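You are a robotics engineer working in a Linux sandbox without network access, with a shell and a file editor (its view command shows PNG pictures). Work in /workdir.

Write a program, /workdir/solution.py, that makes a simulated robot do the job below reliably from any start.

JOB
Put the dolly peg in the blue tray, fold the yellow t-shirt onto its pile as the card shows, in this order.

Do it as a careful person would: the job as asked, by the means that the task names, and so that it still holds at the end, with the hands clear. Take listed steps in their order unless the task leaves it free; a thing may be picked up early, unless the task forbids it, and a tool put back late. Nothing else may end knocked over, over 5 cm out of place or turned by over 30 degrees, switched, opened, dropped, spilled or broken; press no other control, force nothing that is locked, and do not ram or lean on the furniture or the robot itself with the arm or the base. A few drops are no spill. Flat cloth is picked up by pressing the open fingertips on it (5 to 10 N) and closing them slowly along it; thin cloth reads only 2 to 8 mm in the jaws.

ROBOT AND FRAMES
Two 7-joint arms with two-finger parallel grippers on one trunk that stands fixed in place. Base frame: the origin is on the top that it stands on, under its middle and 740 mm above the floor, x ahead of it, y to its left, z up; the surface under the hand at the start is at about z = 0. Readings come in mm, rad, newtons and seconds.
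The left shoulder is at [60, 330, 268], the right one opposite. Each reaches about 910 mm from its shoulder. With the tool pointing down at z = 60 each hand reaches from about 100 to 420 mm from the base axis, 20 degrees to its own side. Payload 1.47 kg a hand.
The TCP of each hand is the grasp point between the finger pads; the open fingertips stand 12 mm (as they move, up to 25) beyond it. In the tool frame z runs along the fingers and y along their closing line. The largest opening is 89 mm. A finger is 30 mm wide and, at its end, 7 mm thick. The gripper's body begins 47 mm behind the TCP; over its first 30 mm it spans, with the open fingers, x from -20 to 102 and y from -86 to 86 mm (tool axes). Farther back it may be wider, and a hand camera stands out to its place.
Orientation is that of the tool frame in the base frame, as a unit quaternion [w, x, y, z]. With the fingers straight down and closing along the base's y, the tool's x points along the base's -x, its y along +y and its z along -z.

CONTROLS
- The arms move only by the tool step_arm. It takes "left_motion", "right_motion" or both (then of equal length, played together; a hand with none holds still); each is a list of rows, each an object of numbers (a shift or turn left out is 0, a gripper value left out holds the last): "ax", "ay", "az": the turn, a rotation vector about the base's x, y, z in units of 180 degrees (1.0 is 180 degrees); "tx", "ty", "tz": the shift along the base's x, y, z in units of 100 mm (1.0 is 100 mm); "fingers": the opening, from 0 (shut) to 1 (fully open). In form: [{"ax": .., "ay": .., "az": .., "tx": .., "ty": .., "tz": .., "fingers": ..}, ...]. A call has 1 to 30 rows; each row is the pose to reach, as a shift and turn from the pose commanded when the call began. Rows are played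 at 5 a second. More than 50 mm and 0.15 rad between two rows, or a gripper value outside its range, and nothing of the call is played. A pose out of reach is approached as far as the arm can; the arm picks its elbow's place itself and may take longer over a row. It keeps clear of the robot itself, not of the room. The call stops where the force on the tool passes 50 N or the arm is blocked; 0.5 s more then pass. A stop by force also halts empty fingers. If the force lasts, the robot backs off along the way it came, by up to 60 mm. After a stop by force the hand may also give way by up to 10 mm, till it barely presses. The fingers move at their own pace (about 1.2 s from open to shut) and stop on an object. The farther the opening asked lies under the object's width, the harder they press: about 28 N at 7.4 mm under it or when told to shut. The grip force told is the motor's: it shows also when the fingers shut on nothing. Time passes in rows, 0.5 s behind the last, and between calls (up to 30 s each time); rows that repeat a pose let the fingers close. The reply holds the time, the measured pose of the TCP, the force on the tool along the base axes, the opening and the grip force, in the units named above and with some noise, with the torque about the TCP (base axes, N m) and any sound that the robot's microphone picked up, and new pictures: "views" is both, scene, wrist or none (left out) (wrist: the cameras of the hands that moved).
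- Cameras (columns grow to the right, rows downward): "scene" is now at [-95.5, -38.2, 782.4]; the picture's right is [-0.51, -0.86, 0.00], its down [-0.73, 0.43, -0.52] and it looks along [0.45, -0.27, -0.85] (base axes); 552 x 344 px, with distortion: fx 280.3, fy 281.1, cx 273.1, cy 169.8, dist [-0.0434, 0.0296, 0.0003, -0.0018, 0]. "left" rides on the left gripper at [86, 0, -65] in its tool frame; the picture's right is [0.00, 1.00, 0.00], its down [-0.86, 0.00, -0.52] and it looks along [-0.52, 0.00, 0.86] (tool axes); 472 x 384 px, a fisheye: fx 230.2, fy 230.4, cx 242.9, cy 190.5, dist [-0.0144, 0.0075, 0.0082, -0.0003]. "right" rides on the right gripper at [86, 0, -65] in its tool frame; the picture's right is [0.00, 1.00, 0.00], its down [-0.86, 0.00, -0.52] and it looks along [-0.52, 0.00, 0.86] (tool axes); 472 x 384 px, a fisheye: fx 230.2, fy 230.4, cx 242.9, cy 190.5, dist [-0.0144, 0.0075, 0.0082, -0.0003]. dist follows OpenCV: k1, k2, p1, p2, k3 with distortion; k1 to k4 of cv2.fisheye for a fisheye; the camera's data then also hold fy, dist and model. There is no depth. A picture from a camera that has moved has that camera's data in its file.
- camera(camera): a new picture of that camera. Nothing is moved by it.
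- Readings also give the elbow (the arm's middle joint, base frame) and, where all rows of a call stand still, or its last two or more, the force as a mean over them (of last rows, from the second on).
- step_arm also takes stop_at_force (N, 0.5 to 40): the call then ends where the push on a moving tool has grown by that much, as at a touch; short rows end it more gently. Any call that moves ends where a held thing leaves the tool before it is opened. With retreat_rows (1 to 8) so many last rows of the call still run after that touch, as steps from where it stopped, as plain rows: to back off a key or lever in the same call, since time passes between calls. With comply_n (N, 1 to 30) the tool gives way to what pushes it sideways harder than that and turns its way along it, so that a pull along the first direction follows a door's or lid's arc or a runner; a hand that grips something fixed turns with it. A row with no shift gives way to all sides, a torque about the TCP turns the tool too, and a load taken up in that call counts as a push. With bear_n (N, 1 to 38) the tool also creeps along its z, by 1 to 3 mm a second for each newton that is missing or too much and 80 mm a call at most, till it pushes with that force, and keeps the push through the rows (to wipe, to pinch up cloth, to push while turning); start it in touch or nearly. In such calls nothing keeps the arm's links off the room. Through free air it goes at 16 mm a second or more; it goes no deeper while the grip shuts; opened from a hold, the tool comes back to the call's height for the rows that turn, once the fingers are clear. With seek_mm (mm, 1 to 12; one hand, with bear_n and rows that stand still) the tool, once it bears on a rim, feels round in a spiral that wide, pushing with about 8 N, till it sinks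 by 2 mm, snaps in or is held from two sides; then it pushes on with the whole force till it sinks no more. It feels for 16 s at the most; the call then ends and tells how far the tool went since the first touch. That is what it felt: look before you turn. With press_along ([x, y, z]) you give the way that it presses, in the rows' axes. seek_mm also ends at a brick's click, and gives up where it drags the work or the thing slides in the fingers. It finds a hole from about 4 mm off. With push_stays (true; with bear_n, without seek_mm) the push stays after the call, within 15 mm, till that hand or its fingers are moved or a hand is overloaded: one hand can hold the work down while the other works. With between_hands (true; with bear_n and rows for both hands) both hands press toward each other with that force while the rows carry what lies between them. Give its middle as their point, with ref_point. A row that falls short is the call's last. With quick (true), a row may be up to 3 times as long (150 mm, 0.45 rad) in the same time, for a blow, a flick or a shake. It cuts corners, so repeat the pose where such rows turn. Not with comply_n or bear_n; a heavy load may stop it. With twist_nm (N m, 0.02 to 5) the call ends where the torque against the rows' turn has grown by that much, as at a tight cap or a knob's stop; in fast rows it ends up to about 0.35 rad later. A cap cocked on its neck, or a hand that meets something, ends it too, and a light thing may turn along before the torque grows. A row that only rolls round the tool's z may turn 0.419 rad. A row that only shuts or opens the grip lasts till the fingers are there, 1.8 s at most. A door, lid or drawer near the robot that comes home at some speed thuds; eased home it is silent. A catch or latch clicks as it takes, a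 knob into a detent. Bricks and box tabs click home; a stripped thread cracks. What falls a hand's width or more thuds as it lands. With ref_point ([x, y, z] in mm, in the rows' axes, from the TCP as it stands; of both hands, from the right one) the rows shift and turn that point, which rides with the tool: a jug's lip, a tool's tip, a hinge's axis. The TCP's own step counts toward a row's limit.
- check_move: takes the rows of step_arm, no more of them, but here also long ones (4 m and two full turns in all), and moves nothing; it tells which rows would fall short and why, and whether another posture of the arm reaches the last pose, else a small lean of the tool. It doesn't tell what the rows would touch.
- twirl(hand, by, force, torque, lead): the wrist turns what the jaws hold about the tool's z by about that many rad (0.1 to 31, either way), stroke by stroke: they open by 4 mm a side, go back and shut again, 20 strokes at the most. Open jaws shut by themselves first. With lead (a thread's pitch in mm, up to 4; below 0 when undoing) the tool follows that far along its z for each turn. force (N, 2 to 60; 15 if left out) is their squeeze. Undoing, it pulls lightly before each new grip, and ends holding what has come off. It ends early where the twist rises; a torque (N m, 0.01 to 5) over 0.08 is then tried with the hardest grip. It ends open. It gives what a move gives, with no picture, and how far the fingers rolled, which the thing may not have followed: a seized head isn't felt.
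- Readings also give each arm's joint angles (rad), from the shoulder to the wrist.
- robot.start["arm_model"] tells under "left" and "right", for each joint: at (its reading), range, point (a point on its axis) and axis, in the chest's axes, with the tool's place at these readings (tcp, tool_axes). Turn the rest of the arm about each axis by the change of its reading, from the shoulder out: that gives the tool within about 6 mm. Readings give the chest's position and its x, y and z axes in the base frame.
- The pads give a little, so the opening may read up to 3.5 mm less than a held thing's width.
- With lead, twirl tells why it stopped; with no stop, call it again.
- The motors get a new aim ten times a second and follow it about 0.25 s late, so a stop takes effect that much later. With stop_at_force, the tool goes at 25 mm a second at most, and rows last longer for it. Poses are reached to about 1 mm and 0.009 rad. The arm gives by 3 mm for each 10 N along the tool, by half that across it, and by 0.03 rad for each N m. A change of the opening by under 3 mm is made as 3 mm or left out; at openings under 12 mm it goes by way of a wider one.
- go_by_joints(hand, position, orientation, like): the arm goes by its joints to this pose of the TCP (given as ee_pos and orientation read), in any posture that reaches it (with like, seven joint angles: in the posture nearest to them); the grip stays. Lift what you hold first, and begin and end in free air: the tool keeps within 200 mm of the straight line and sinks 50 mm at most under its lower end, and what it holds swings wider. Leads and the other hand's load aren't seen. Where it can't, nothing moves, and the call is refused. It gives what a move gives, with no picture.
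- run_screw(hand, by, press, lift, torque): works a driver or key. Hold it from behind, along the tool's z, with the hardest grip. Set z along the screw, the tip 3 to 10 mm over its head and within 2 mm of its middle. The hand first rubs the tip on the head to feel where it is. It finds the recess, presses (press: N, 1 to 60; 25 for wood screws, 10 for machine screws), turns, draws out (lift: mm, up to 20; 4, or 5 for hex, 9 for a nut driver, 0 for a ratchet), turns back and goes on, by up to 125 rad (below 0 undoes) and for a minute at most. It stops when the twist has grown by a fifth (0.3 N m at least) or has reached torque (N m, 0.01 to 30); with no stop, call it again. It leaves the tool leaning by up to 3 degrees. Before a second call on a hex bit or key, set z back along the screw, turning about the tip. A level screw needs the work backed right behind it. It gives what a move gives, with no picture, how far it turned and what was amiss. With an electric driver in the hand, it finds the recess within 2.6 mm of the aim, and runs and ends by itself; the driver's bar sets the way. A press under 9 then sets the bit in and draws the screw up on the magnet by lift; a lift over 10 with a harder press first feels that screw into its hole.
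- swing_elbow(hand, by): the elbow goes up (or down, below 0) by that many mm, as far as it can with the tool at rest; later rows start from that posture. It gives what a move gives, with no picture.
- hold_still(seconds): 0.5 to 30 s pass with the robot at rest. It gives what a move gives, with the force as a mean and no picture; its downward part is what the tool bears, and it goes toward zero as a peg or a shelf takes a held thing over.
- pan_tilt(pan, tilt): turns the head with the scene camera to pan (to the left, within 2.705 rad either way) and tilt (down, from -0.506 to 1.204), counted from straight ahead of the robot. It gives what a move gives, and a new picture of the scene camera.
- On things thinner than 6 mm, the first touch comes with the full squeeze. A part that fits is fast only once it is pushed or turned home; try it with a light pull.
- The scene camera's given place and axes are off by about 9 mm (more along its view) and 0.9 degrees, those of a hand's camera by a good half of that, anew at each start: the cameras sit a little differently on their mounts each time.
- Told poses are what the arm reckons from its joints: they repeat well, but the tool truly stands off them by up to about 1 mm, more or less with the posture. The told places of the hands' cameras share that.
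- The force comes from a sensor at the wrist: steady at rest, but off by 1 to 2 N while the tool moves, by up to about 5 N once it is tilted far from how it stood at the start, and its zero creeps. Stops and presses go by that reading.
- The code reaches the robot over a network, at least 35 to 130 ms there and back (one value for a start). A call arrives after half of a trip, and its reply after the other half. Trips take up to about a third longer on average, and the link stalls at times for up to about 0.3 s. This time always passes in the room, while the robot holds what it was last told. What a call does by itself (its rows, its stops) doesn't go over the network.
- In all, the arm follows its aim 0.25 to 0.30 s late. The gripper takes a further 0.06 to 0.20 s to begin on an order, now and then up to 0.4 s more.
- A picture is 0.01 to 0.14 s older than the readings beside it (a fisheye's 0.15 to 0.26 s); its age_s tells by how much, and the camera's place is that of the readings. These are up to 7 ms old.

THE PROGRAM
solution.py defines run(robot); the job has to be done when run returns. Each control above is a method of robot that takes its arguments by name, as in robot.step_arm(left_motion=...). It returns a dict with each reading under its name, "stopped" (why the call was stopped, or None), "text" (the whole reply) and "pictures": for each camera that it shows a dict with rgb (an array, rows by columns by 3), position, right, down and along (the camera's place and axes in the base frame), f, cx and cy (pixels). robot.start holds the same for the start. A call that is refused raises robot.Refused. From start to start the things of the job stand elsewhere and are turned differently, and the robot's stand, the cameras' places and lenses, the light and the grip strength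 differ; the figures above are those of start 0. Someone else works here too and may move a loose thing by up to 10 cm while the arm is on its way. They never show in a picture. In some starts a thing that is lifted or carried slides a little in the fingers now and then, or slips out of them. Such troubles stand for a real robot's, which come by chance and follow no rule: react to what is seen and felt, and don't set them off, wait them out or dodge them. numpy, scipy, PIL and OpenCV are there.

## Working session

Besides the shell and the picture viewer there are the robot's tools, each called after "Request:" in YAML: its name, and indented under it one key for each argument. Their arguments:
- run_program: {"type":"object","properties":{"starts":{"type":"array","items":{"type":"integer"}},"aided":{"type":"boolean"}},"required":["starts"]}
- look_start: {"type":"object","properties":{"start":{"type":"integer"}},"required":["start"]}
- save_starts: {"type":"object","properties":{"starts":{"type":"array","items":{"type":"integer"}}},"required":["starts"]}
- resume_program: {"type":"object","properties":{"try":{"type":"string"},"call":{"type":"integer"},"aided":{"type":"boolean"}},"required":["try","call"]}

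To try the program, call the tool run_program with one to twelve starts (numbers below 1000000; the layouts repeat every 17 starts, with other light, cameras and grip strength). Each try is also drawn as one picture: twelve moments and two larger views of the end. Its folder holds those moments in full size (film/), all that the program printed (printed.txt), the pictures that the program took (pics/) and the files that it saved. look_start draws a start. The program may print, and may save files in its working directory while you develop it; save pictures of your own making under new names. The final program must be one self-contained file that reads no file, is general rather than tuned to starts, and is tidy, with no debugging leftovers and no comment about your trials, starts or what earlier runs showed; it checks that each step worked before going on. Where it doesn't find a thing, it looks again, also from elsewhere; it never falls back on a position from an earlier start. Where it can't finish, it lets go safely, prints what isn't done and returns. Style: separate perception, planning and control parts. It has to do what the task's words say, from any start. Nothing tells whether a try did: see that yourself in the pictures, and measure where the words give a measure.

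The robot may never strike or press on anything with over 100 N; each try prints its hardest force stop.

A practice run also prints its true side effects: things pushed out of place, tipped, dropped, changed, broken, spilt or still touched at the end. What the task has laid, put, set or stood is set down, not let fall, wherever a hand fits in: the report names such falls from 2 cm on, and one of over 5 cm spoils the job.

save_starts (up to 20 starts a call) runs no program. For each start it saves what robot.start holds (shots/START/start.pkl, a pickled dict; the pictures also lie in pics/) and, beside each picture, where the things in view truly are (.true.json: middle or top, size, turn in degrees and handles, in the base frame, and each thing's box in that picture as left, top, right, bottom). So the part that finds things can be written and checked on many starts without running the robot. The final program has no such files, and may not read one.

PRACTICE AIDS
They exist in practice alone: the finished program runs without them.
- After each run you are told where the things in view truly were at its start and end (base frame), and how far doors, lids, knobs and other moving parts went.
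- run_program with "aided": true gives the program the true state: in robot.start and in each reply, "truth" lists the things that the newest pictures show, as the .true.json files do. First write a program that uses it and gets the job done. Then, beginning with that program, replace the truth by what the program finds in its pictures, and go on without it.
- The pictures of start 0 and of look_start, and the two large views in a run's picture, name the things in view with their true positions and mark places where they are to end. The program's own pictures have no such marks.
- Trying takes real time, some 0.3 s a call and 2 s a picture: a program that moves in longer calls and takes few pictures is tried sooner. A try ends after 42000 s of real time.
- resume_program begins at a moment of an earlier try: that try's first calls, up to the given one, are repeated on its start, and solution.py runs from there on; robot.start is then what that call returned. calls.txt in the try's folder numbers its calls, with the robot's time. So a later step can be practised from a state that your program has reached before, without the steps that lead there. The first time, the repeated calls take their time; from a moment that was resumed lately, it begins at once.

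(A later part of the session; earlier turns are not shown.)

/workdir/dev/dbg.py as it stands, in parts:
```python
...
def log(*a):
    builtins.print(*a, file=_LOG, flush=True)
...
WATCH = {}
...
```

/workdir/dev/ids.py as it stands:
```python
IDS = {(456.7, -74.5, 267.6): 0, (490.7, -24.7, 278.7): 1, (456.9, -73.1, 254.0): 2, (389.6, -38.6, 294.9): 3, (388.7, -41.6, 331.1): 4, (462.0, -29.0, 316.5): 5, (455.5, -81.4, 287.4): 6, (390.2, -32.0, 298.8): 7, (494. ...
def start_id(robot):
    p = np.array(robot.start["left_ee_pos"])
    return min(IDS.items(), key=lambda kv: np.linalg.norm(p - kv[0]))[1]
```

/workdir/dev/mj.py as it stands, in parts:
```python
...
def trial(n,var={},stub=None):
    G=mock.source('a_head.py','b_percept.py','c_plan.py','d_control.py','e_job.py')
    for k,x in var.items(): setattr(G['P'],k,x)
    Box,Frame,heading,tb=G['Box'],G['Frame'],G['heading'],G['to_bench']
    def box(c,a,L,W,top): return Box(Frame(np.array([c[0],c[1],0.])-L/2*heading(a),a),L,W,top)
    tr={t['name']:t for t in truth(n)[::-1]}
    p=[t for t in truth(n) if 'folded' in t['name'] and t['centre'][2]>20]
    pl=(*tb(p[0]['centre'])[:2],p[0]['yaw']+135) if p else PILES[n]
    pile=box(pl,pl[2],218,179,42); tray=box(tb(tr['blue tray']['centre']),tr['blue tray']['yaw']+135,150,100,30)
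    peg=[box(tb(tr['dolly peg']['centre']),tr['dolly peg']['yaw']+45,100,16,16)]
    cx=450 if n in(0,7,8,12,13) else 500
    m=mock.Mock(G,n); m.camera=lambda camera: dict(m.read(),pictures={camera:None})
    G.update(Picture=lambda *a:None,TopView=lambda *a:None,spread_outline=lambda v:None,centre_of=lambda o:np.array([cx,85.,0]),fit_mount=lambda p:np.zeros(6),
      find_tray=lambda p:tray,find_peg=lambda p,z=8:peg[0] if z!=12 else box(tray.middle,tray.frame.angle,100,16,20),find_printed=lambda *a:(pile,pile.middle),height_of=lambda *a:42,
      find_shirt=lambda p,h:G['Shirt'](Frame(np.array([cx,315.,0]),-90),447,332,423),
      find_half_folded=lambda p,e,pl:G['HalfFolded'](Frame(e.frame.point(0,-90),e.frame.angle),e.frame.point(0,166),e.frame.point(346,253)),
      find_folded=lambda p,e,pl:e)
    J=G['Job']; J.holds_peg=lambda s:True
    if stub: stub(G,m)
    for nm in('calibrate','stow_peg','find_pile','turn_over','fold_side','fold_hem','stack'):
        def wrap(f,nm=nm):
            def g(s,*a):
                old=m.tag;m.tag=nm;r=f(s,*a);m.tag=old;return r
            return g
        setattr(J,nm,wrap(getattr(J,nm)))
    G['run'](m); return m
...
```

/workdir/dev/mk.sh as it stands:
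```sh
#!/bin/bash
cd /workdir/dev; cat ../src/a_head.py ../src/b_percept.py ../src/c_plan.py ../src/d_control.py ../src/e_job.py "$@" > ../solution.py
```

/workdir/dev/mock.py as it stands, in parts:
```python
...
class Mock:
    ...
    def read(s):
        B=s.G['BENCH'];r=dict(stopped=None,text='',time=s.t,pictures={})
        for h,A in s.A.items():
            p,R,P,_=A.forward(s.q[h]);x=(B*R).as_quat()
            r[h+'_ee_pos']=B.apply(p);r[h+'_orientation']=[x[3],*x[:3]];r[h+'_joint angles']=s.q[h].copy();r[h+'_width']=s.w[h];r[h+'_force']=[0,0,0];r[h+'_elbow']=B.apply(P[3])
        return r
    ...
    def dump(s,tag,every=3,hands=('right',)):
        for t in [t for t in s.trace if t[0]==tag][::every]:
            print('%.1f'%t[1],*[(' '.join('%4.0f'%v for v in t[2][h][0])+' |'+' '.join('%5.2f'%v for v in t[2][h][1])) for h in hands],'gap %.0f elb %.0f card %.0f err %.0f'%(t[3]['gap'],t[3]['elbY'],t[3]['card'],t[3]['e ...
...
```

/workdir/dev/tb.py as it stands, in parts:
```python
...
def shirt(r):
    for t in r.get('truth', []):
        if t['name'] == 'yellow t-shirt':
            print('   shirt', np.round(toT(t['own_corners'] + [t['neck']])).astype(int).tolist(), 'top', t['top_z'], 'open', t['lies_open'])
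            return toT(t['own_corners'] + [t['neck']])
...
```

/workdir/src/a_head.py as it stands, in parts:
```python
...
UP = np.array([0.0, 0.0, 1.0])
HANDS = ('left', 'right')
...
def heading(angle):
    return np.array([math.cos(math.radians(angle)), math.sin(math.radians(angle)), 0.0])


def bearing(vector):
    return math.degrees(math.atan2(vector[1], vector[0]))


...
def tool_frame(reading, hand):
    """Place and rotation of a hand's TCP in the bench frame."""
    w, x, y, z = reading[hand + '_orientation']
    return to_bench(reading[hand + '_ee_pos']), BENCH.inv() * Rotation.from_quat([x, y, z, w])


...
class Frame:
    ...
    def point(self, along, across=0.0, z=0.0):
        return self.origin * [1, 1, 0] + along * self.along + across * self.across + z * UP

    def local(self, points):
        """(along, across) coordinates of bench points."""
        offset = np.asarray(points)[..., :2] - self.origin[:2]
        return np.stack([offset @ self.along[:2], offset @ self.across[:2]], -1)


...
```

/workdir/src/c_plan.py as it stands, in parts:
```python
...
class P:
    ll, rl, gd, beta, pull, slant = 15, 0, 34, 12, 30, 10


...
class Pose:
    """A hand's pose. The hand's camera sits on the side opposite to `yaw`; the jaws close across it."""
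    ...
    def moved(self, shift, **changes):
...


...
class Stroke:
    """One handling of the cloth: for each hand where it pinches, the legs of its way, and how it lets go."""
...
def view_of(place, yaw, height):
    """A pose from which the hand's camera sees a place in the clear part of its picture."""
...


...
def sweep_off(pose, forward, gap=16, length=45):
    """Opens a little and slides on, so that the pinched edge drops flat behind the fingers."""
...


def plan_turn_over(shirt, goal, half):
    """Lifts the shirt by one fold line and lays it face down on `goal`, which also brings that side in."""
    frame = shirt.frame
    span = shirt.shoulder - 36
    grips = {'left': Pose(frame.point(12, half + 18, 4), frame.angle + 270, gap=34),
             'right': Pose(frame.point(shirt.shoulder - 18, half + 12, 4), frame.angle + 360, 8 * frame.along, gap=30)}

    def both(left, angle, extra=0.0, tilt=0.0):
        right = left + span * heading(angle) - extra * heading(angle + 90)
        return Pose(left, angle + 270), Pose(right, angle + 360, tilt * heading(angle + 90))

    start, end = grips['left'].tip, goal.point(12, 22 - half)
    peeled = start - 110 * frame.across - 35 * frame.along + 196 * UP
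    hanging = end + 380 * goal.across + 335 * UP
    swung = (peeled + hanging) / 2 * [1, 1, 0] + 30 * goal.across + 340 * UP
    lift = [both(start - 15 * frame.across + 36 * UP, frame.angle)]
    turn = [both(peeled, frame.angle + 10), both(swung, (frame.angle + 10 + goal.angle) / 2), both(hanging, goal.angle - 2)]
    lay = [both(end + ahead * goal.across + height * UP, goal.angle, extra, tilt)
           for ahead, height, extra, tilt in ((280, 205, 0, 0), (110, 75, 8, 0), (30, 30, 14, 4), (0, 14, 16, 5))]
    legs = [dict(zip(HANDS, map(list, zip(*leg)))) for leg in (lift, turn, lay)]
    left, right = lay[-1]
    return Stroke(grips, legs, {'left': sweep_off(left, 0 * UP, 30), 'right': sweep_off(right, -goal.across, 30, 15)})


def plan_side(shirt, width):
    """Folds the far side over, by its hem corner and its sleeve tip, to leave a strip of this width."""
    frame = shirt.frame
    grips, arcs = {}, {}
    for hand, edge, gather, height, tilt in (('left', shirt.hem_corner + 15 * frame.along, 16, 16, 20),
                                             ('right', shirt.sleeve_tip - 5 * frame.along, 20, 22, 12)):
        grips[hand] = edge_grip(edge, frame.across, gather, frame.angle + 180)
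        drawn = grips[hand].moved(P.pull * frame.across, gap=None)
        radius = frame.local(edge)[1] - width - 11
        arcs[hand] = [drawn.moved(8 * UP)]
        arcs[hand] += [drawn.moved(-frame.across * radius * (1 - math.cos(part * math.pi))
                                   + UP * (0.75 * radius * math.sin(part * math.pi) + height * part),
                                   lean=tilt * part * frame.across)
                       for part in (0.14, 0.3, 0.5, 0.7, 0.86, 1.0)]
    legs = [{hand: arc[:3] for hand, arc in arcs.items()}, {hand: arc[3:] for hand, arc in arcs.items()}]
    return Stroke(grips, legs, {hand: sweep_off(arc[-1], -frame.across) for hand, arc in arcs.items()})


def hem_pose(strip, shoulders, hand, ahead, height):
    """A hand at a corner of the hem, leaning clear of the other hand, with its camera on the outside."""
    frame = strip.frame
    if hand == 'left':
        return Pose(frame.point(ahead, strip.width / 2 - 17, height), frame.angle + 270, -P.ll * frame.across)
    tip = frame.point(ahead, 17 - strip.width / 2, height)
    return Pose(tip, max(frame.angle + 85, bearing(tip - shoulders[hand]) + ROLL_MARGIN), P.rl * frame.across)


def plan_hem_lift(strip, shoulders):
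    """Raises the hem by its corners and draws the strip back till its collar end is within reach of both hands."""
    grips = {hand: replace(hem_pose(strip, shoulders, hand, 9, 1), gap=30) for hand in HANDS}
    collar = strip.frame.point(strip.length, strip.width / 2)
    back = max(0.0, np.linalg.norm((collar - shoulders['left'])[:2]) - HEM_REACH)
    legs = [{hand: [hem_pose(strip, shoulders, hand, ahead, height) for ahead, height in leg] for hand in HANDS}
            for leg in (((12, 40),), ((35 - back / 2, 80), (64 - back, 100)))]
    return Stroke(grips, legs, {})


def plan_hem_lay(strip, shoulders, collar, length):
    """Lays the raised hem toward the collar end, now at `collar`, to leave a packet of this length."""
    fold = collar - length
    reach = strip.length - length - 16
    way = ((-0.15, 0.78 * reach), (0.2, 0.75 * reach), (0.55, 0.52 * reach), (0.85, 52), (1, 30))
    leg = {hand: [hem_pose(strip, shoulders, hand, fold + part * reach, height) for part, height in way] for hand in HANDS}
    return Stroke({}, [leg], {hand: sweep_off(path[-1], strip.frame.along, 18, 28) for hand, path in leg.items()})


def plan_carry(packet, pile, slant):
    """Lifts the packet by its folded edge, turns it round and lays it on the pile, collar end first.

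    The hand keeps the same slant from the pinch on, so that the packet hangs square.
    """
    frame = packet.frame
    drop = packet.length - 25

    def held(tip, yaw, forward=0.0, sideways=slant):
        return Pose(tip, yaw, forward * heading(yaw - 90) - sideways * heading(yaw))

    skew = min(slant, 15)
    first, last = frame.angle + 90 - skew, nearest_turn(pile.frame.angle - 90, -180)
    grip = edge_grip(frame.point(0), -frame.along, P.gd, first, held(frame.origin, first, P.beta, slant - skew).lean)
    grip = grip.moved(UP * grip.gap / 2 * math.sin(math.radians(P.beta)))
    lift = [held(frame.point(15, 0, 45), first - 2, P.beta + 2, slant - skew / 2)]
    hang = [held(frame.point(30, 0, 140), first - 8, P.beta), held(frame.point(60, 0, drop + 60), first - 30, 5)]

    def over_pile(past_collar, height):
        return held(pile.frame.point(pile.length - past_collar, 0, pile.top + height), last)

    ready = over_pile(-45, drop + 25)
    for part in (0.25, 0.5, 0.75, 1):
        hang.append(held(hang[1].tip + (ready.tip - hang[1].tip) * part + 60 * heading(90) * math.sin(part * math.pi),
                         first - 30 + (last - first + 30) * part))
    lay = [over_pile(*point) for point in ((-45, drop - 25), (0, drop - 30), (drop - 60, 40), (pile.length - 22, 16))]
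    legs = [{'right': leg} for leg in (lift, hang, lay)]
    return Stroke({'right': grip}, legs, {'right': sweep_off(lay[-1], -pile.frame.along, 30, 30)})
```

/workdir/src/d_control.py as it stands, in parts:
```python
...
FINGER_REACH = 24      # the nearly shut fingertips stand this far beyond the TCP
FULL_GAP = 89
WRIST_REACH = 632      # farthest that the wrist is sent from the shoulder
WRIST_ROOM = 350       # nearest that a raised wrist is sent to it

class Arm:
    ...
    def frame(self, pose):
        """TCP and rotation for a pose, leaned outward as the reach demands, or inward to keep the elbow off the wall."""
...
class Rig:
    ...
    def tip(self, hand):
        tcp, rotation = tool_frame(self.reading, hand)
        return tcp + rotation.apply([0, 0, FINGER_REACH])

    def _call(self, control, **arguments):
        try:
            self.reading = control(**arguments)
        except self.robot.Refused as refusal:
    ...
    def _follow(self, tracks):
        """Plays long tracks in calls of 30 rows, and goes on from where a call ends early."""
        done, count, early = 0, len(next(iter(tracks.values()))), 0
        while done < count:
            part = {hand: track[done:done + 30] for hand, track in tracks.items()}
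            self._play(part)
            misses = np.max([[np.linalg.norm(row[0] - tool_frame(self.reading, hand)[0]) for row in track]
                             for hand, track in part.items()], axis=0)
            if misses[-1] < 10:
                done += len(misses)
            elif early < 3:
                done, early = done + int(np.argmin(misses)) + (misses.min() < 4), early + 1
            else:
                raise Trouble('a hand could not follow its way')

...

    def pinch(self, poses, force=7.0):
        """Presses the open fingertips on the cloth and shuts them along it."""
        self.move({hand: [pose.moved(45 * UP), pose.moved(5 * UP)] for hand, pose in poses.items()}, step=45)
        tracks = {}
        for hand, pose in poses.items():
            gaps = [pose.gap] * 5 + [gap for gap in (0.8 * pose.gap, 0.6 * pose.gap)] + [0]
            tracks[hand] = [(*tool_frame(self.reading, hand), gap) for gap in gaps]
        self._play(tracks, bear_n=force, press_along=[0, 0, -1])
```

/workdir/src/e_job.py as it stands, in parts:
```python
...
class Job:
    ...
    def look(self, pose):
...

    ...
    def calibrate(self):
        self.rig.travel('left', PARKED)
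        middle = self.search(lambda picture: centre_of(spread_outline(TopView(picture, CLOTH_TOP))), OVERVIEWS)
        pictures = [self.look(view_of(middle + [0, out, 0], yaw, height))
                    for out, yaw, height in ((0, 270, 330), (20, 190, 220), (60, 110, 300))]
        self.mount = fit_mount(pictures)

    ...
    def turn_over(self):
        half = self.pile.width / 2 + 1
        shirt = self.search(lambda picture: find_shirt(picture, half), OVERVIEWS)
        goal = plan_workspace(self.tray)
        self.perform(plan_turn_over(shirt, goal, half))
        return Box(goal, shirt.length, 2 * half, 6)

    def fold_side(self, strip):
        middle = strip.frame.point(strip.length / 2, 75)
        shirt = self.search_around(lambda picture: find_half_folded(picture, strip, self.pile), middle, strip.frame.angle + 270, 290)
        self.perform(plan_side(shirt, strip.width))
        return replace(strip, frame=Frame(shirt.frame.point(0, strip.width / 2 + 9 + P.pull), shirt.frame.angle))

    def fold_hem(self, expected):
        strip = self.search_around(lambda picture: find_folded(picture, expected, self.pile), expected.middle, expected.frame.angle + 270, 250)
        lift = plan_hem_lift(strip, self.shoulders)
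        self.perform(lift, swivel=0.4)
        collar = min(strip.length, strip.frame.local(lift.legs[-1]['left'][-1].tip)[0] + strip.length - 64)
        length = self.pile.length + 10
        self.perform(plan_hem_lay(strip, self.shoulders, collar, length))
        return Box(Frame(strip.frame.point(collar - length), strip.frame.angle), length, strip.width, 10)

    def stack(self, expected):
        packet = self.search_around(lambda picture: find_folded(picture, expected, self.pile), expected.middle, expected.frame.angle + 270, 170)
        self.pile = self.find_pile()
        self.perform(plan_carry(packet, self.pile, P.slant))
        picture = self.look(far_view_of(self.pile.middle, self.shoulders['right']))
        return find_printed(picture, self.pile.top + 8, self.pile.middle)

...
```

View /workdir/dev/m1.png

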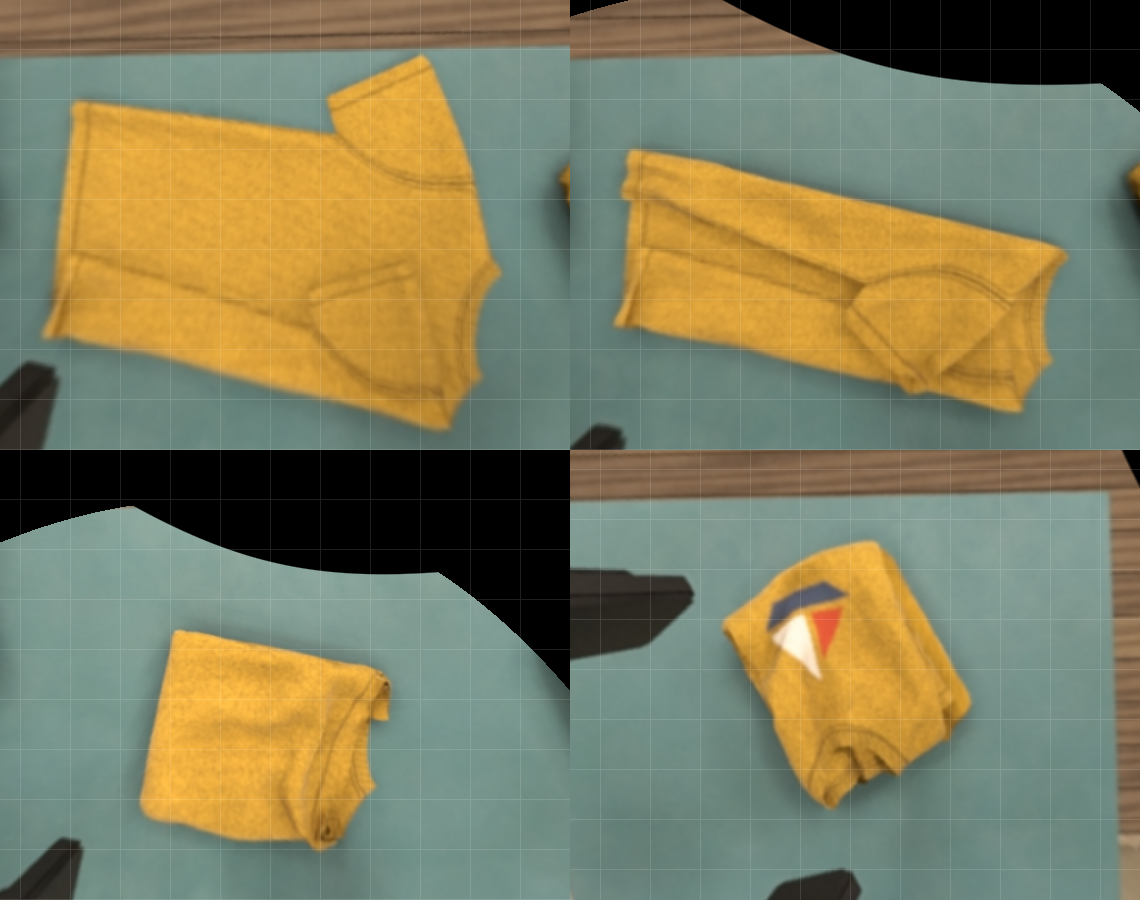

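```bash
cd /workdir/src; python3 - <<'E'
import re
def sub(f,a,b):
    s=open(f).read(); assert s.count(a)==1,(f,a,s.count(a)); open(f,'w').write(s.replace(a,b))
# control
sub('d_control.py','''            gaps = [pose.gap] * 5 + [gap for gap in (0.8 * pose.gap, 0.6 * pose.gap)] + [0]
            tracks[hand] = [(*tool_frame(self.reading, hand), gap) for gap in gaps]
''','''            tcp, rotation = tool_frame(self.reading, hand)
            closing = [pose.gap if gap > pose.gap - 3 else gap for gap in np.linspace(widest, 14, steps + 1)[1:]]
            gaps = [pose.gap] * 5 + closing + [0] * 5
            rub = 0.45 * heading(pose.yaw)     # without it, each row would wait for the jaws
            tracks[hand] = [(tcp + rub * (row % 2) * (row > 4), rotation, gap) for row, gap in enumerate(gaps)]
''')
sub('d_control.py','''        tracks = {}
        for hand, pose in poses.items():
''','''        widest = max(pose.gap for pose in poses.values())
        steps = int((widest - 14) // 5)
        tracks = {}
        for hand, pose in poses.items():
''')
sub('d_control.py','def pinch(self, poses, force=7.0):','def pinch(self, poses, force=8.0):')
sub('d_control.py','WRIST_REACH = 632','WRIST_REACH = 640')
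sub('d_control.py','"""Plays long tracks in calls of 30 rows, and goes on from where a call ends early."""','"""Plays long tracks in several calls, and goes on from where a call ends early."""')
sub('d_control.py','''        while done < count:
            part = {hand: track[done:done + 30] for hand, track in tracks.items()}''','''        size = math.ceil(count / math.ceil(count / CALL_ROWS))
        while done < count:
            part = {hand: track[done:done + size] for hand, track in tracks.items()}''')
sub('d_control.py','FULL_GAP = 89\n','FULL_GAP = 89\nCALL_ROWS = 24\n')
# job
sub('e_job.py','''        pictures = [self.look(view_of(middle + [0, out, 0], yaw, height))
                    for out, yaw, height in ((0, 270, 330), (20, 190, 220), (60, 110, 300))]''','''        pictures = [self.look(view_of(middle + [aside, out, 0], yaw, height))
                    for aside, out, yaw, height in ((0, 0, 270, 330), (0, 20, 190, 220), (0, 60, 110, 300), (200, 20, 270, 280))]''')
sub('e_job.py','strip.width / 2 + 9 + P.pull','strip.width / 2 + 6')
sub('e_job.py','plan_carry(packet, self.pile, P.slant)',"plan_carry(packet, self.pile, self.shoulders['right'], P.slant)")
sub('e_job.py','''collar = min(strip.length, strip.frame.local(lift.legs[-1]['left'][-1].tip)[0] + strip.length - 64)
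        length = self.pile.length + 10''','''collar = min(strip.length, strip.frame.local(lift.legs[-1]['left'][-1].tip)[0] + strip.length - 52)
        length = self.pile.length + 8''')
sub('e_job.py','half = self.pile.width / 2 + 1','half = self.pile.width / 2 + 2')
# plan
sub('c_plan.py','''    ll, rl, gd, beta, pull, slant = 15, 0, 34, 12, 30, 10''','''    ll, rl, gd, beta, slant = 15, 0, 34, 12, 15
    aa, ag, ab, als, ars, ah = 12, 34, 5, 20, -4, 10
    ca, cg, cb, ch, ct, cs = 7, 26, 6, 42, 15, 16''')
sub('c_plan.py','''    span = shirt.shoulder - 36
    grips = {'left': Pose(frame.point(12, half + 18, 4), frame.angle + 270, gap=34),
             'right': Pose(frame.point(shirt.shoulder - 18, half + 12, 4), frame.angle + 360, 8 * frame.along, gap=30)}
''','''    span = shirt.shoulder - 24 - P.aa
    grips = {'left': Pose(frame.point(P.aa, half + P.als, 3), frame.angle + 270, P.ab * frame.along, gap=P.ag),
             'right': Pose(frame.point(shirt.shoulder - 18, half + P.ars, 4), frame.angle + 360, 8 * frame.along, gap=30)}
''')
sub('c_plan.py','''    start, end = grips['left'].tip, goal.point(12, 22 - half)''','''    start, end = grips['left'].tip, goal.point(P.aa, 22 - half)''')
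sub('c_plan.py','((280, 205, 0, 0), (110, 75, 8, 0), (30, 30, 14, 4), (0, 14, 16, 5))]','((280, 205, 0, 0), (110, 75, 8, 0), (30, 28, 14, 4), (0, P.ah, 16, 5))]')
sub('c_plan.py','''        drawn = grips[hand].moved(P.pull * frame.across, gap=None)
        radius = frame.local(edge)[1] - width - 11
        arcs[hand] = [drawn.moved(8 * UP)]
        arcs[hand] += [drawn.moved(-frame.across * radius * (1 - math.cos(part * math.pi))
                                   + UP * (0.75 * radius * math.sin(part * math.pi) + height * part),
                                   lean=tilt * part * frame.across)
                       for part in (0.14, 0.3, 0.5, 0.7, 0.86, 1.0)]''','''        held = replace(grips[hand], gap=None)
        radius = frame.local(edge)[1] - width - 18
        arcs[hand] = [held.moved(8 * UP)]
        arcs[hand] += [held.moved(-frame.across * radius * (1 - math.cos(part * math.pi))
                                  + UP * (0.75 * radius * math.sin(part * math.pi) + height * part),
                                  lean=tilt * part * frame.across)
                       for part in (0.14, 0.3, 0.5, 0.7, 0.86, 1.0)]''')
sub('c_plan.py','''def hem_pose(strip, shoulders, hand, ahead, height):''','''def hem_pose(strip, shoulders, hand, ahead, height, forward=0.0):''')
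sub('c_plan.py','frame.angle + 270, -P.ll * frame.across)','frame.angle + 270, forward * frame.along - P.ll * frame.across)')
sub('c_plan.py','ROLL_MARGIN), P.rl * frame.across)','ROLL_MARGIN), forward * frame.along + P.rl * frame.across)')
sub('c_plan.py','replace(hem_pose(strip, shoulders, hand, 9, 1), gap=30)','replace(hem_pose(strip, shoulders, hand, P.ca, 1, P.cb), gap=P.cg)')
sub('c_plan.py','''    reach = strip.length - length - 16
    way = ((-0.15, 0.78 * reach), (0.2, 0.75 * reach), (0.55, 0.52 * reach), (0.85, 52), (1, 30))
    leg = {hand: [hem_pose(strip, shoulders, hand, fold + part * reach, height) for part, height in way] for hand in HANDS}
    return Stroke({}, [leg], {hand: sweep_off(path[-1], strip.frame.along, 18, 28) for hand, path in leg.items()})''','''    reach = strip.length - length - 20
    way = ((-0.15, 0.78 * reach), (0.2, 0.75 * reach), (0.55, 0.55 * reach), (0.85, P.ch + 20), (1, P.ch))
    leg = {hand: [hem_pose(strip, shoulders, hand, fold + part * reach, height, -P.ct * max(part, 0) * (hand == 'right'))
                  for part, height in way] for hand in HANDS}
    return Stroke({}, [leg], {hand: sweep_off(path[-1], strip.frame.along, P.cs, 36) for hand, path in leg.items()})''')
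sub('c_plan.py','def plan_carry(packet, pile, slant):','def plan_carry(packet, pile, shoulder, slant):')
sub('c_plan.py','''    skew = min(slant, 15)
''','''    skew = max(min(slant, 15), frame.angle + 94 - bearing(frame.point(14) - shoulder))
''')
E
cd ../dev; cat > e7.py <<'E'
WATCH.update(turn_over=['scene'], fold_side=['scene'], fold_hem=['scene', 'left', 'right'], stack=['scene', 'right'])
VAR = {0: dict(aa=12, ag=34, ab=5), 1: dict(aa=5, ag=22, ab=6, ca=5, cg=22), 3: dict(aa=22, ag=30, ab=0, ch=52), 6: dict(aa=18, ag=46, ab=4, ct=0),
       2: dict(aa=12, ag=34, ab=10, ca=5, cg=22, cb=12), 4: dict(aa=8, ag=28, ab=8, ch=52, ct=25), 5: dict(aa=5, ag=22, ab=12, cs=26), 8: dict(aa=22, ag=30, ab=0, ca=10, cg=32, cb=10)}
_run0 = run
def run(robot):
    v = VAR.get(start_id(robot), {}); log('variant', start_id(robot), v)
    for k, x in v.items(): setattr(P, k, x)
    try: _run0(robot)
    except Exception: log(traceback.format_exc()); raise
E
time python3 mj.py 0 1 2 3 4 5 6 8 16
```

```text
calibrate  gap=253(8) elbY=-254(0) col=130(1) card=10(16) llim=93(8) llean=-2(1) rlim=41(3) rlean=-3(1) err=-0(8) t=14(0)
stow_peg   gap=81(3) elbY=-248(2) col=189(2) card=117(6) llim=112(0) llean=-0(4) rlim=30(2) rlean=-15(2) err=-0(16) t=41(1)
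find_pile  gap=67(3) elbY=-227(2) col=242(2) card=128(16) llim=112(0) llean=-0(4) rlim=79(4) rlean=-28(16) err=-0(16) t=133(1)
turn_over  gap=185(1) elbY=-223(0) col=159(8) card=25(5) llim=79(6) llean=-22(1) rlim=30(0) rlean=-27(1) err=-0(8) t=75(1)
fold_side  gap=150(1) elbY=-191(0) col=169(8) card=61(1) llim=111(0) llean=-20(3) rlim=49(0) rlean=-12(0) err=-0(1) t=97(1)
fold_hem   gap=44(4) elbY=-240(16) col=135(8) card=76(8) llim=78(8) llean=-32(8) rlim=6(1) rlean=-15(16) err=-0(5) t=120(1)
stack      gap=180(1) elbY=-201(0) col=203(8) card=43(2) llim=112(0) llean=-0(4) rlim=32(4) rlean=-34(16) err=-0(0) t=160(8)
real	0m13.514s
user	0m13.364s
sys	0m0.120s
```

```bash
cd /workdir/dev; cat > t.py <<'E'
import mj
m=mj.trial(16); m.dump('calibrate',2)
E
python3 t.py | cut -c1-120
```

```text
0.0  639 -136  234 |-0.93 -0.36  0.27  2.37  0.10  1.12  2.42 gap 286 elb -169 card 10 err -0
0.0  639 -136  234 |-0.93 -0.36  0.27  2.37  0.10  1.12  2.42 gap 365 elb -169 card 10 err -0
0.0  639 -136  234 |-0.93 -0.36  0.27  2.37  0.10  1.12  2.42 gap 444 elb -169 card 10 err -0
0.0  639 -136  234 |-0.93 -0.36  0.27  2.37  0.10  1.12  2.42 gap 481 elb -169 card 10 err -0
2.5  625  -36  266 |-0.59 -0.33  0.19  2.25  0.07  1.21  1.58 gap 503 elb -190 card 74 err -0
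2.5  582   57  298 |-0.24 -0.29  0.11  2.14  0.04  1.29  0.74 gap 440 elb -204 card 154 err -0
2.5  515  133  329 | 0.10 -0.26  0.04  2.02  0.01  1.38 -0.09 gap 331 elb -209 card 154 err -0
5.5  479  161  345 | 0.26 -0.24  0.00  1.96  0.00  1.43 -0.52 gap 258 elb -208 card 154 err -0
5.5  486  156  348 | 0.24 -0.24  0.00  1.95  0.00  1.43 -0.54 gap 267 elb -208 card 154 err -0
5.5  493  151  351 | 0.22 -0.25  0.00  1.95  0.00  1.44 -0.57 gap 276 elb -208 card 154 err -0
5.5  500  145  354 | 0.20 -0.25  0.00  1.94  0.00  1.45 -0.59 gap 285 elb -208 card 154 err -0
8.5  509  138  323 | 0.17 -0.26  0.00  2.04  0.00  1.36 -0.22 gap 318 elb -211 card 154 err -0
8.5  515  128  291 | 0.14 -0.27  0.00  2.14  0.00  1.27  0.15 gap 331 elb -213 card 154 err -0
8.5  520  116  260 | 0.11 -0.28  0.00  2.24  0.00  1.18  0.52 gap 345 elb -215 card 154 err -0
11.5  522  108  255 | 0.10 -0.29  0.00  2.26  0.00  1.17  0.91 gap 360 elb -218 card 154 err -0
11.5  521  106  278 | 0.09 -0.31  0.00  2.21  0.00  1.24  1.30 gap 372 elb -222 card 154 err -0
11.5  520  103  301 | 0.09 -0.33  0.00  2.16  0.00  1.31  1.70 gap 374 elb -226 card 154 err -0
11.5  517   98  324 | 0.09 -0.35  0.00  2.11  0.00  1.38  2.10 gap 378 elb -230 card 154 err -0
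14.5  566  119  328 | 0.03 -0.19  0.00  1.95  0.00  1.37  1.24 gap 389 elb -193 card 154 err -0
14.5  619  135  324 |-0.03 -0.02  0.00  1.79 -0.00  1.37  0.39 gap 395 elb -159 card 154 err -0
14.5  673  145  313 |-0.08  0.14  0.00  1.63 -0.00  1.37 -0.47 gap 425 elb -131 card 151 err -0
```

```bash
cd /workdir/dev; ./mk.sh dbg.py ids.py e7.py; python3 -c "import ast;ast.parse(open('/workdir/solution.py').read())"
```

```text
(no output)
```

Request:
run_program:
  starts: [0,1,2,3,4,5,6,8]
  aided: true

```text
start 0: the simulator could not run this start; take another

start 1: the simulator could not run this start; take another

start 2: the program ran to its end; ended at 77 s after 55 calls; force stops 0; side effects: kid tee is still touched; picture: runs/011_start2/film.png
truly, at the start (base frame, mm): dolly peg middle [711.0, -318.0, 8.0], turned -131.0 degrees; dolly tray top [211.0, -72.0, 4.0], turned 130.0 degrees; yellow t-shirt middle [413.0, -294.0, 2.0], its own corners (two of the hem, then the upper outer ends) [[694.0, -248.0, 2.0], [459.0, -13.0, 2.0], [153.0, -197.0, 3.0], [510.0, -554.0, 3.0]], the middle of its top edge [269.0, -438.0, 2.0], 100% lying open; folding card middle [452.0, -780.0, 133.0], turned 129.0 degrees; blue tray middle [211.0, -72.0, 15.0], turned 130.0 degrees; folded yellow t-shirt middle [687.0, -603.0, 31.0], turned 130.0 degrees; folded yellow t-shirt middle [687.0, -601.0, 10.0], turned 127.0 degrees
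truly, at the end (base frame, mm): dolly peg middle [211.0, -75.0, 12.0], turned -141.0 degrees; dolly tray top [211.0, -72.0, 4.0], turned 130.0 degrees; yellow t-shirt middle [413.0, -299.0, 3.0], its own corners (two of the hem, then the upper outer ends) [[688.0, -243.0, 12.0], [454.0, -18.0, 2.0], [154.0, -212.0, 2.0], [499.0, -551.0, 2.0]], the middle of its top edge [279.0, -449.0, 2.0], 100% lying open; folding card middle [452.0, -780.0, 133.0], turned 129.0 degrees; folded yellow t-shirt middle [687.0, -603.0, 31.0], turned 130.0 degrees; folded yellow t-shirt middle [687.0, -601.0, 10.0], turned 127.0 degrees; blue tray middle [211.0, -72.0, 15.0], turned 130.0 degrees
Not done: a move was refused (the controller broke the call off; the robot may have moved)

start 3: the program ran to its end; ended at 83 s after 55 calls; force stops 0; side effects: kid tee is still touched; picture: runs/011_start3/film.png
truly, at the start (base frame, mm): dolly peg middle [622.0, -398.0, 8.0], turned -128.0 degrees; dolly tray top [297.0, 28.0, 4.0], turned 142.0 degrees; yellow t-shirt middle [413.0, -294.0, 2.0], its own corners (two of the hem, then the upper outer ends) [[694.0, -248.0, 2.0], [459.0, -13.0, 2.0], [153.0, -197.0, 3.0], [510.0, -554.0, 3.0]], the middle of its top edge [269.0, -438.0, 2.0], 100% lying open; blue tray middle [297.0, 28.0, 15.0], turned 142.0 degrees; folded yellow t-shirt middle [735.0, -554.0, 31.0], turned 130.0 degrees; folding card middle [478.0, -796.0, 133.0], turned 123.0 degrees; folded yellow t-shirt middle [735.0, -552.0, 10.0], turned 127.0 degrees
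truly, at the end (base frame, mm): dolly peg middle [296.0, 26.0, 12.0], turned -128.0 degrees; dolly tray top [297.0, 28.0, 4.0], turned 142.0 degrees; yellow t-shirt middle [418.0, -297.0, 3.0], its own corners (two of the hem, then the upper outer ends) [[690.0, -239.0, 8.0], [461.0, -18.0, 2.0], [160.0, -210.0, 2.0], [502.0, -545.0, 2.0]], the middle of its top edge [282.0, -448.0, 2.0], 100% lying open; folding card middle [478.0, -796.0, 133.0], turned 123.0 degrees; folded yellow t-shirt middle [735.0, -554.0, 31.0], turned 130.0 degrees; folded yellow t-shirt middle [735.0, -552.0, 10.0], turned 127.0 degrees; blue tray middle [297.0, 28.0, 15.0], turned 142.0 degrees
Not done: a move was refused (the controller broke the call off; the robot may have moved)

start 4: the program ran to its end; ended at 104 s after 70 calls; force stops 0; side effects: none; picture: runs/011_start4/film.png
truly, at the start (base frame, mm): dolly peg middle [665.0, -393.0, 8.0], turned -126.0 degrees; dolly tray top [212.0, -28.0, 4.0], turned 141.0 degrees; yellow t-shirt middle [413.0, -294.0, 2.0], its own corners (two of the hem, then the upper outer ends) [[694.0, -248.0, 2.0], [459.0, -13.0, 2.0], [153.0, -197.0, 3.0], [510.0, -554.0, 3.0]], the middle of its top edge [269.0, -438.0, 2.0], 100% lying open; folding card middle [465.0, -758.0, 133.0], turned 134.0 degrees; blue tray middle [212.0, -28.0, 15.0], turned 141.0 degrees
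truly, at the end (base frame, mm): dolly peg middle [210.0, -30.0, 12.0], turned -129.0 degrees; dolly tray top [212.0, -28.0, 4.0], turned 141.0 degrees; yellow t-shirt middle [491.0, -280.0, 6.0], its own corners (two of the hem, then the upper outer ends) [[329.0, -107.0, 5.0], [500.0, -62.0, 7.0], [705.0, -267.0, 1.0], [552.0, -348.0, 9.0]], the middle of its top edge [538.0, -473.0, 2.0], 76% lying open; folded yellow t-shirt middle [797.0, -512.0, 31.0], turned 135.0 degrees; folded yellow t-shirt middle [800.0, -513.0, 10.0], turned 133.0 degrees; blue tray middle [212.0, -28.0, 15.0], turned 141.0 degrees
Not done: a move was refused (it found no way there; nothing moved)

start 5: the program ran to its end; ended at 107 s after 70 calls; force stops 0; side effects: none; picture: runs/011_start5/film.png
truly, at the start (base frame, mm): dolly peg middle [650.0, -437.0, 8.0], turned -120.0 degrees; dolly tray top [205.0, -67.0, 4.0], turned 133.0 degrees; yellow t-shirt middle [413.0, -294.0, 2.0], its own corners (two of the hem, then the upper outer ends) [[694.0, -248.0, 2.0], [459.0, -13.0, 2.0], [153.0, -197.0, 3.0], [510.0, -554.0, 3.0]], the middle of its top edge [269.0, -438.0, 2.0], 100% lying open; folding card middle [341.0, -692.0, 133.0], turned 134.0 degrees; blue tray middle [205.0, -67.0, 15.0], turned 133.0 degrees
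truly, at the end (base frame, mm): dolly peg middle [204.0, -68.0, 12.0], turned -138.0 degrees; dolly tray top [205.0, -67.0, 4.0], turned 133.0 degrees; yellow t-shirt middle [493.0, -285.0, 7.0], its own corners (two of the hem, then the upper outer ends) [[328.0, -115.0, 5.0], [496.0, -65.0, 6.0], [715.0, -277.0, 1.0], [545.0, -345.0, 6.0]], the middle of its top edge [543.0, -477.0, 2.0], 77% lying open; folded yellow t-shirt middle [760.0, -553.0, 31.0], turned 152.0 degrees; folded yellow t-shirt middle [767.0, -557.0, 10.0], turned 149.0 degrees
Not done: a move was refused (it found no way there; nothing moved)

start 6: the program ran to its end; ended at 208 s after 143 calls; force stops 0; side effects: none; picture: runs/011_start6/film.png
truly, at the start (base frame, mm): dolly peg middle [729.0, -387.0, 8.0], turned -127.0 degrees; dolly tray top [202.0, -37.0, 4.0], turned 167.0 degrees; yellow t-shirt middle [413.0, -294.0, 2.0], its own corners (two of the hem, then the upper outer ends) [[694.0, -248.0, 2.0], [459.0, -13.0, 2.0], [153.0, -197.0, 3.0], [510.0, -554.0, 3.0]], the middle of its top edge [269.0, -438.0, 2.0], 100% lying open; folding card middle [468.0, -789.0, 133.0], turned 139.0 degrees; blue tray middle [202.0, -37.0, 15.0], turned 167.0 degrees; folded yellow t-shirt middle [752.0, -619.0, 31.0], turned 163.0 degrees; folded yellow t-shirt middle [753.0, -616.0, 10.0], turned 160.0 degrees
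truly, at the end (base frame, mm): dolly peg middle [203.0, -41.0, 12.0], turned -104.0 degrees; dolly tray top [202.0, -37.0, 4.0], turned 167.0 degrees; yellow t-shirt middle [745.0, -621.0, 56.0], its own corners (two of the hem, then the upper outer ends) [[793.0, -720.0, 54.0], [682.0, -701.0, 43.0], [675.0, -738.0, 29.0], [689.0, -630.0, 48.0]], the middle of its top edge [732.0, -712.0, 46.0], 29% lying open; folded yellow t-shirt middle [752.0, -619.0, 31.0], turned 163.0 degrees; folded yellow t-shirt middle [753.0, -616.0, 10.0], turned 160.0 degrees; folding card middle [468.0, -789.0, 133.0], turned 139.0 degrees

start 8: the simulator could not run this start; take another
```

```bash
cd /workdir/runs; nproc; uptime; for s in 0 1 2 3 4 5 6 8; do echo "-- $s"; ls 011_start$s 2>/dev/null | wc -l; grep -E "variant|fit_mount|height_of|find_shirt|bear|find_half|find_folded|Trouble|FAILED" 011_start$s/log.txt | cut -c1-170; tail -n 2 011_start$s/log.txt | cut -c1-170; done
```

```text
2
 05:44:41 up  5:06,  0 users,  load average: 0.00, 0.00, 0.00
-- 0
19
variant 0 {'aa': 12, 'ag': 34, 'ab': 5}
    fit_mount -> [ 5.2  0.1 -5.1  0.2  0.1  0. ]
    height_of -> 38.86005910139014
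    find_shirt -> F(452,318 a-90.2) {'length': 448, 'width': 333, 'shoulder': 423}
    pic 15_turn_over_scene #54
      truth [[617, 315, 2], [284, 315, 2], [198, -31, 3], [703, -31, 3], [450, -119, 2]] top 7.0
-- 1
19
variant 1 {'aa': 5, 'ag': 22, 'ab': 6, 'ca': 5, 'cg': 22}
    fit_mount -> [ 1.6 -0.1  1.4 -0.1 -0.   0.1]
    height_of -> 35.86491969544433
    find_shirt -> F(499,315 a-89.9) {'length': 447, 'width': 332, 'shoulder': 422}
    pic 15_turn_over_scene #54
      truth [[666, 315, 2], [334, 315, 2], [247, -31, 3], [752, -31, 3], [500, -120, 2]] top 7.0
-- 2
22
variant 2 {'aa': 12, 'ag': 34, 'ab': 10, 'ca': 5, 'cg': 22, 'cb': 12}
    fit_mount -> [  1.3   0.7 -15.1   0.2  -0.2  -0. ]
    height_of -> 36.042598613500054
    find_shirt -> F(501,317 a-90.0) {'length': 449, 'width': 332, 'shoulder': 425}
  bear #55 t=69.6 real=834 l [615 306  15] F[1 1 0] w34.0 q7=-0.26 eY304 | r [589 -90  11] F[0 0 0] w29.7 q7=-0.96 eY-173
      truth [[666, 315, 2], [334, 315, 2], [247, -31, 3], [752, -31, 3], [500, -120, 2]] top 8.0
  bear #55 t=69.6 real=834 l [615 306  15] F[1 1 0] w34.0 q7=-0.26 eY304 | r [589 -90  11] F[0 0 0] w29.7 q7=-0.96 eY-173
-- 3
22
variant 3 {'aa': 22, 'ag': 30, 'ab': 0, 'ch': 52}
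    fit_mount -> [ 4.5 -4.4  2.9  0.  -0.   0.9]
    height_of -> 37.11914230339772
    find_shirt -> F(502,318 a-90.1) {'length': 450, 'width': 333, 'shoulder': 425}
  bear #55 t=75.9 real=892 l [616 296  16] F[ 0  0 -1] w30.5 q7=-0.02 eY284 | r [589 -90  11] F[0 0 0] w30.0 q7=-0.98 eY-172
      truth [[666, 315, 2], [334, 315, 2], [247, -31, 3], [752, -31, 3], [500, -120, 2]] top 7.0
  bear #55 t=75.9 real=892 l [616 296  16] F[ 0  0 -1] w30.5 q7=-0.02 eY284 | r [589 -90  11] F[0 0 0] w30.0 q7=-0.98 eY-172
-- 4
27
variant 4 {'aa': 8, 'ag': 28, 'ab': 8, 'ch': 52, 'ct': 25}
    fit_mount -> [ 2.4 -2.8 -5.4  0.4  0.3  0. ]
    height_of -> 36.50609656130887
    find_shirt -> F(500,316 a-90.2) {'length': 447, 'width': 332, 'shoulder': 422}
  bear #55 t=78.3 real=599 l [614 309   6] F[-1  2  8] w1.9 q7=-0.21 eY301 | r [588 -88   5] F[-1  1  9] w3.5 q7=-0.95 eY-170
    find_half_folded -> Half(F(285,86 a-16.8) corner [268. 342.] tip [308. 336.])
  jump #69 t=104.2 real=1343 l [200 480 250] F[0 0 0] w29.6 q7=-0.47 eY285 | r [670 314 111] F[0 0 0] w88.8 q7=1.20 eY-14
  jump #70 t=104.2 real=1344 l [200 480 250] F[0 0 0] w29.6 q7=-0.47 eY285 | r [670 314 111] F[0 0 0] w88.8 q7=1.20 eY-14
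-- 5
27
variant 5 {'aa': 5, 'ag': 22, 'ab': 12, 'cs': 26}
    fit_mount -> [ 8.1  2.2  3.4 -0.2 -0.   0. ]
    height_of -> 35.4647995102546
    find_shirt -> F(500,315 a-90.0) {'length': 447, 'width': 332, 'shoulder': 423}
  bear #55 t=81.7 real=607 l [615 310   8] F[-2  0  8] w1.1 q7=-0.30 eY308 | r [591 -89   5] F[0 1 8] w3.4 q7=-0.96 eY-169
    find_half_folded -> Half(F(286,77 a-15.9) corner [277. 346.] tip [326. 342.])
  jump #69 t=106.5 real=1314 l [200 480 250] F[0 0 0] w30.0 q7=-0.48 eY285 | r [686 313 110] F[0 0 0] w88.5 q7=1.16 eY-11
  jump #70 t=106.5 real=1316 l [200 480 250] F[0 0 0] w30.0 q7=-0.48 eY285 | r [686 313 110] F[0 0 0] w88.5 q7=1.16 eY-11
-- 6
62
variant 6 {'aa': 18, 'ag': 46, 'ab': 4, 'ct': 0}
    fit_mount -> [ 1.3 -3.3  1.1  0.6  1.  -0.3]
    height_of -> 32.86645711642576
    find_shirt -> F(502,315 a-90.2) {'length': 449, 'width': 332, 'shoulder': 423}
  bear #55 t=78.0 real=738 l [618 295   8] F[-2 -2  8] w3.7 q7=-0.10 eY293 | r [593 -89   5] F[1 1 8] w3.7 q7=-0.96 eY-170
    find_half_folded -> Half(F(277,71 a-15.1) corner [ -9. 240.] tip [324. 348.])
  bear #73 t=113.8 real=1668 l [348 294   3] F[-2  0  9] w3.0 q7=-0.28 eY287 | r [676 319   4] F[-2 -1  8] w3.3 q7=1.16 eY11
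    find_folded -> Box(F(303,170 a-14.7) mid [513. 115.] L436 W182 top6)
  bear #91 t=145.1 real=2287 l [330 241   8] F[0 1 7] w2.2 q7=0.92 eY283 | r [291 100   5] F[ 2 -1  8] w4.4 q7=2.97 eY-171
    find_folded -> Box(F(384,124 a-13.0) mid [494.  99.] L225 W204 top10)
    height_of -> 34.83666783039415
  bear #126 t=186.7 real=2958 l [200 480 250] F[0 0 0] w15.9 q7=-0.48 eY284 | r [399 122   6] F[ 0 -2  8] w6.3 q7=-2.56 eY-131
      truth [[1070, 52, 54], [978, -13, 43], [999, -45, 29], [933, 42, 48], [1021, 14, 46]] top 84.0
    find_printed -> Box(F(908,199 a-64.1) mid [965.  82.] L259 W201 top43) [929.6 172.2   0. ]
-- 8
19
variant 8 {'aa': 22, 'ag': 30, 'ab': 0, 'ca': 10, 'cg': 32, 'cb': 10}
    fit_mount -> [  2.1  -5.6 -10.3   0.    0.2   0.4]
    height_of -> 35.98308045564788
    find_shirt -> F(450,316 a-90.0) {'length': 447, 'width': 332, 'shoulder': 423}
    pic 15_turn_over_scene #54
      truth [[617, 315, 2], [284, 315, 2], [198, -31, 3], [703, -31, 3], [450, -119, 2]] top 7.0
```

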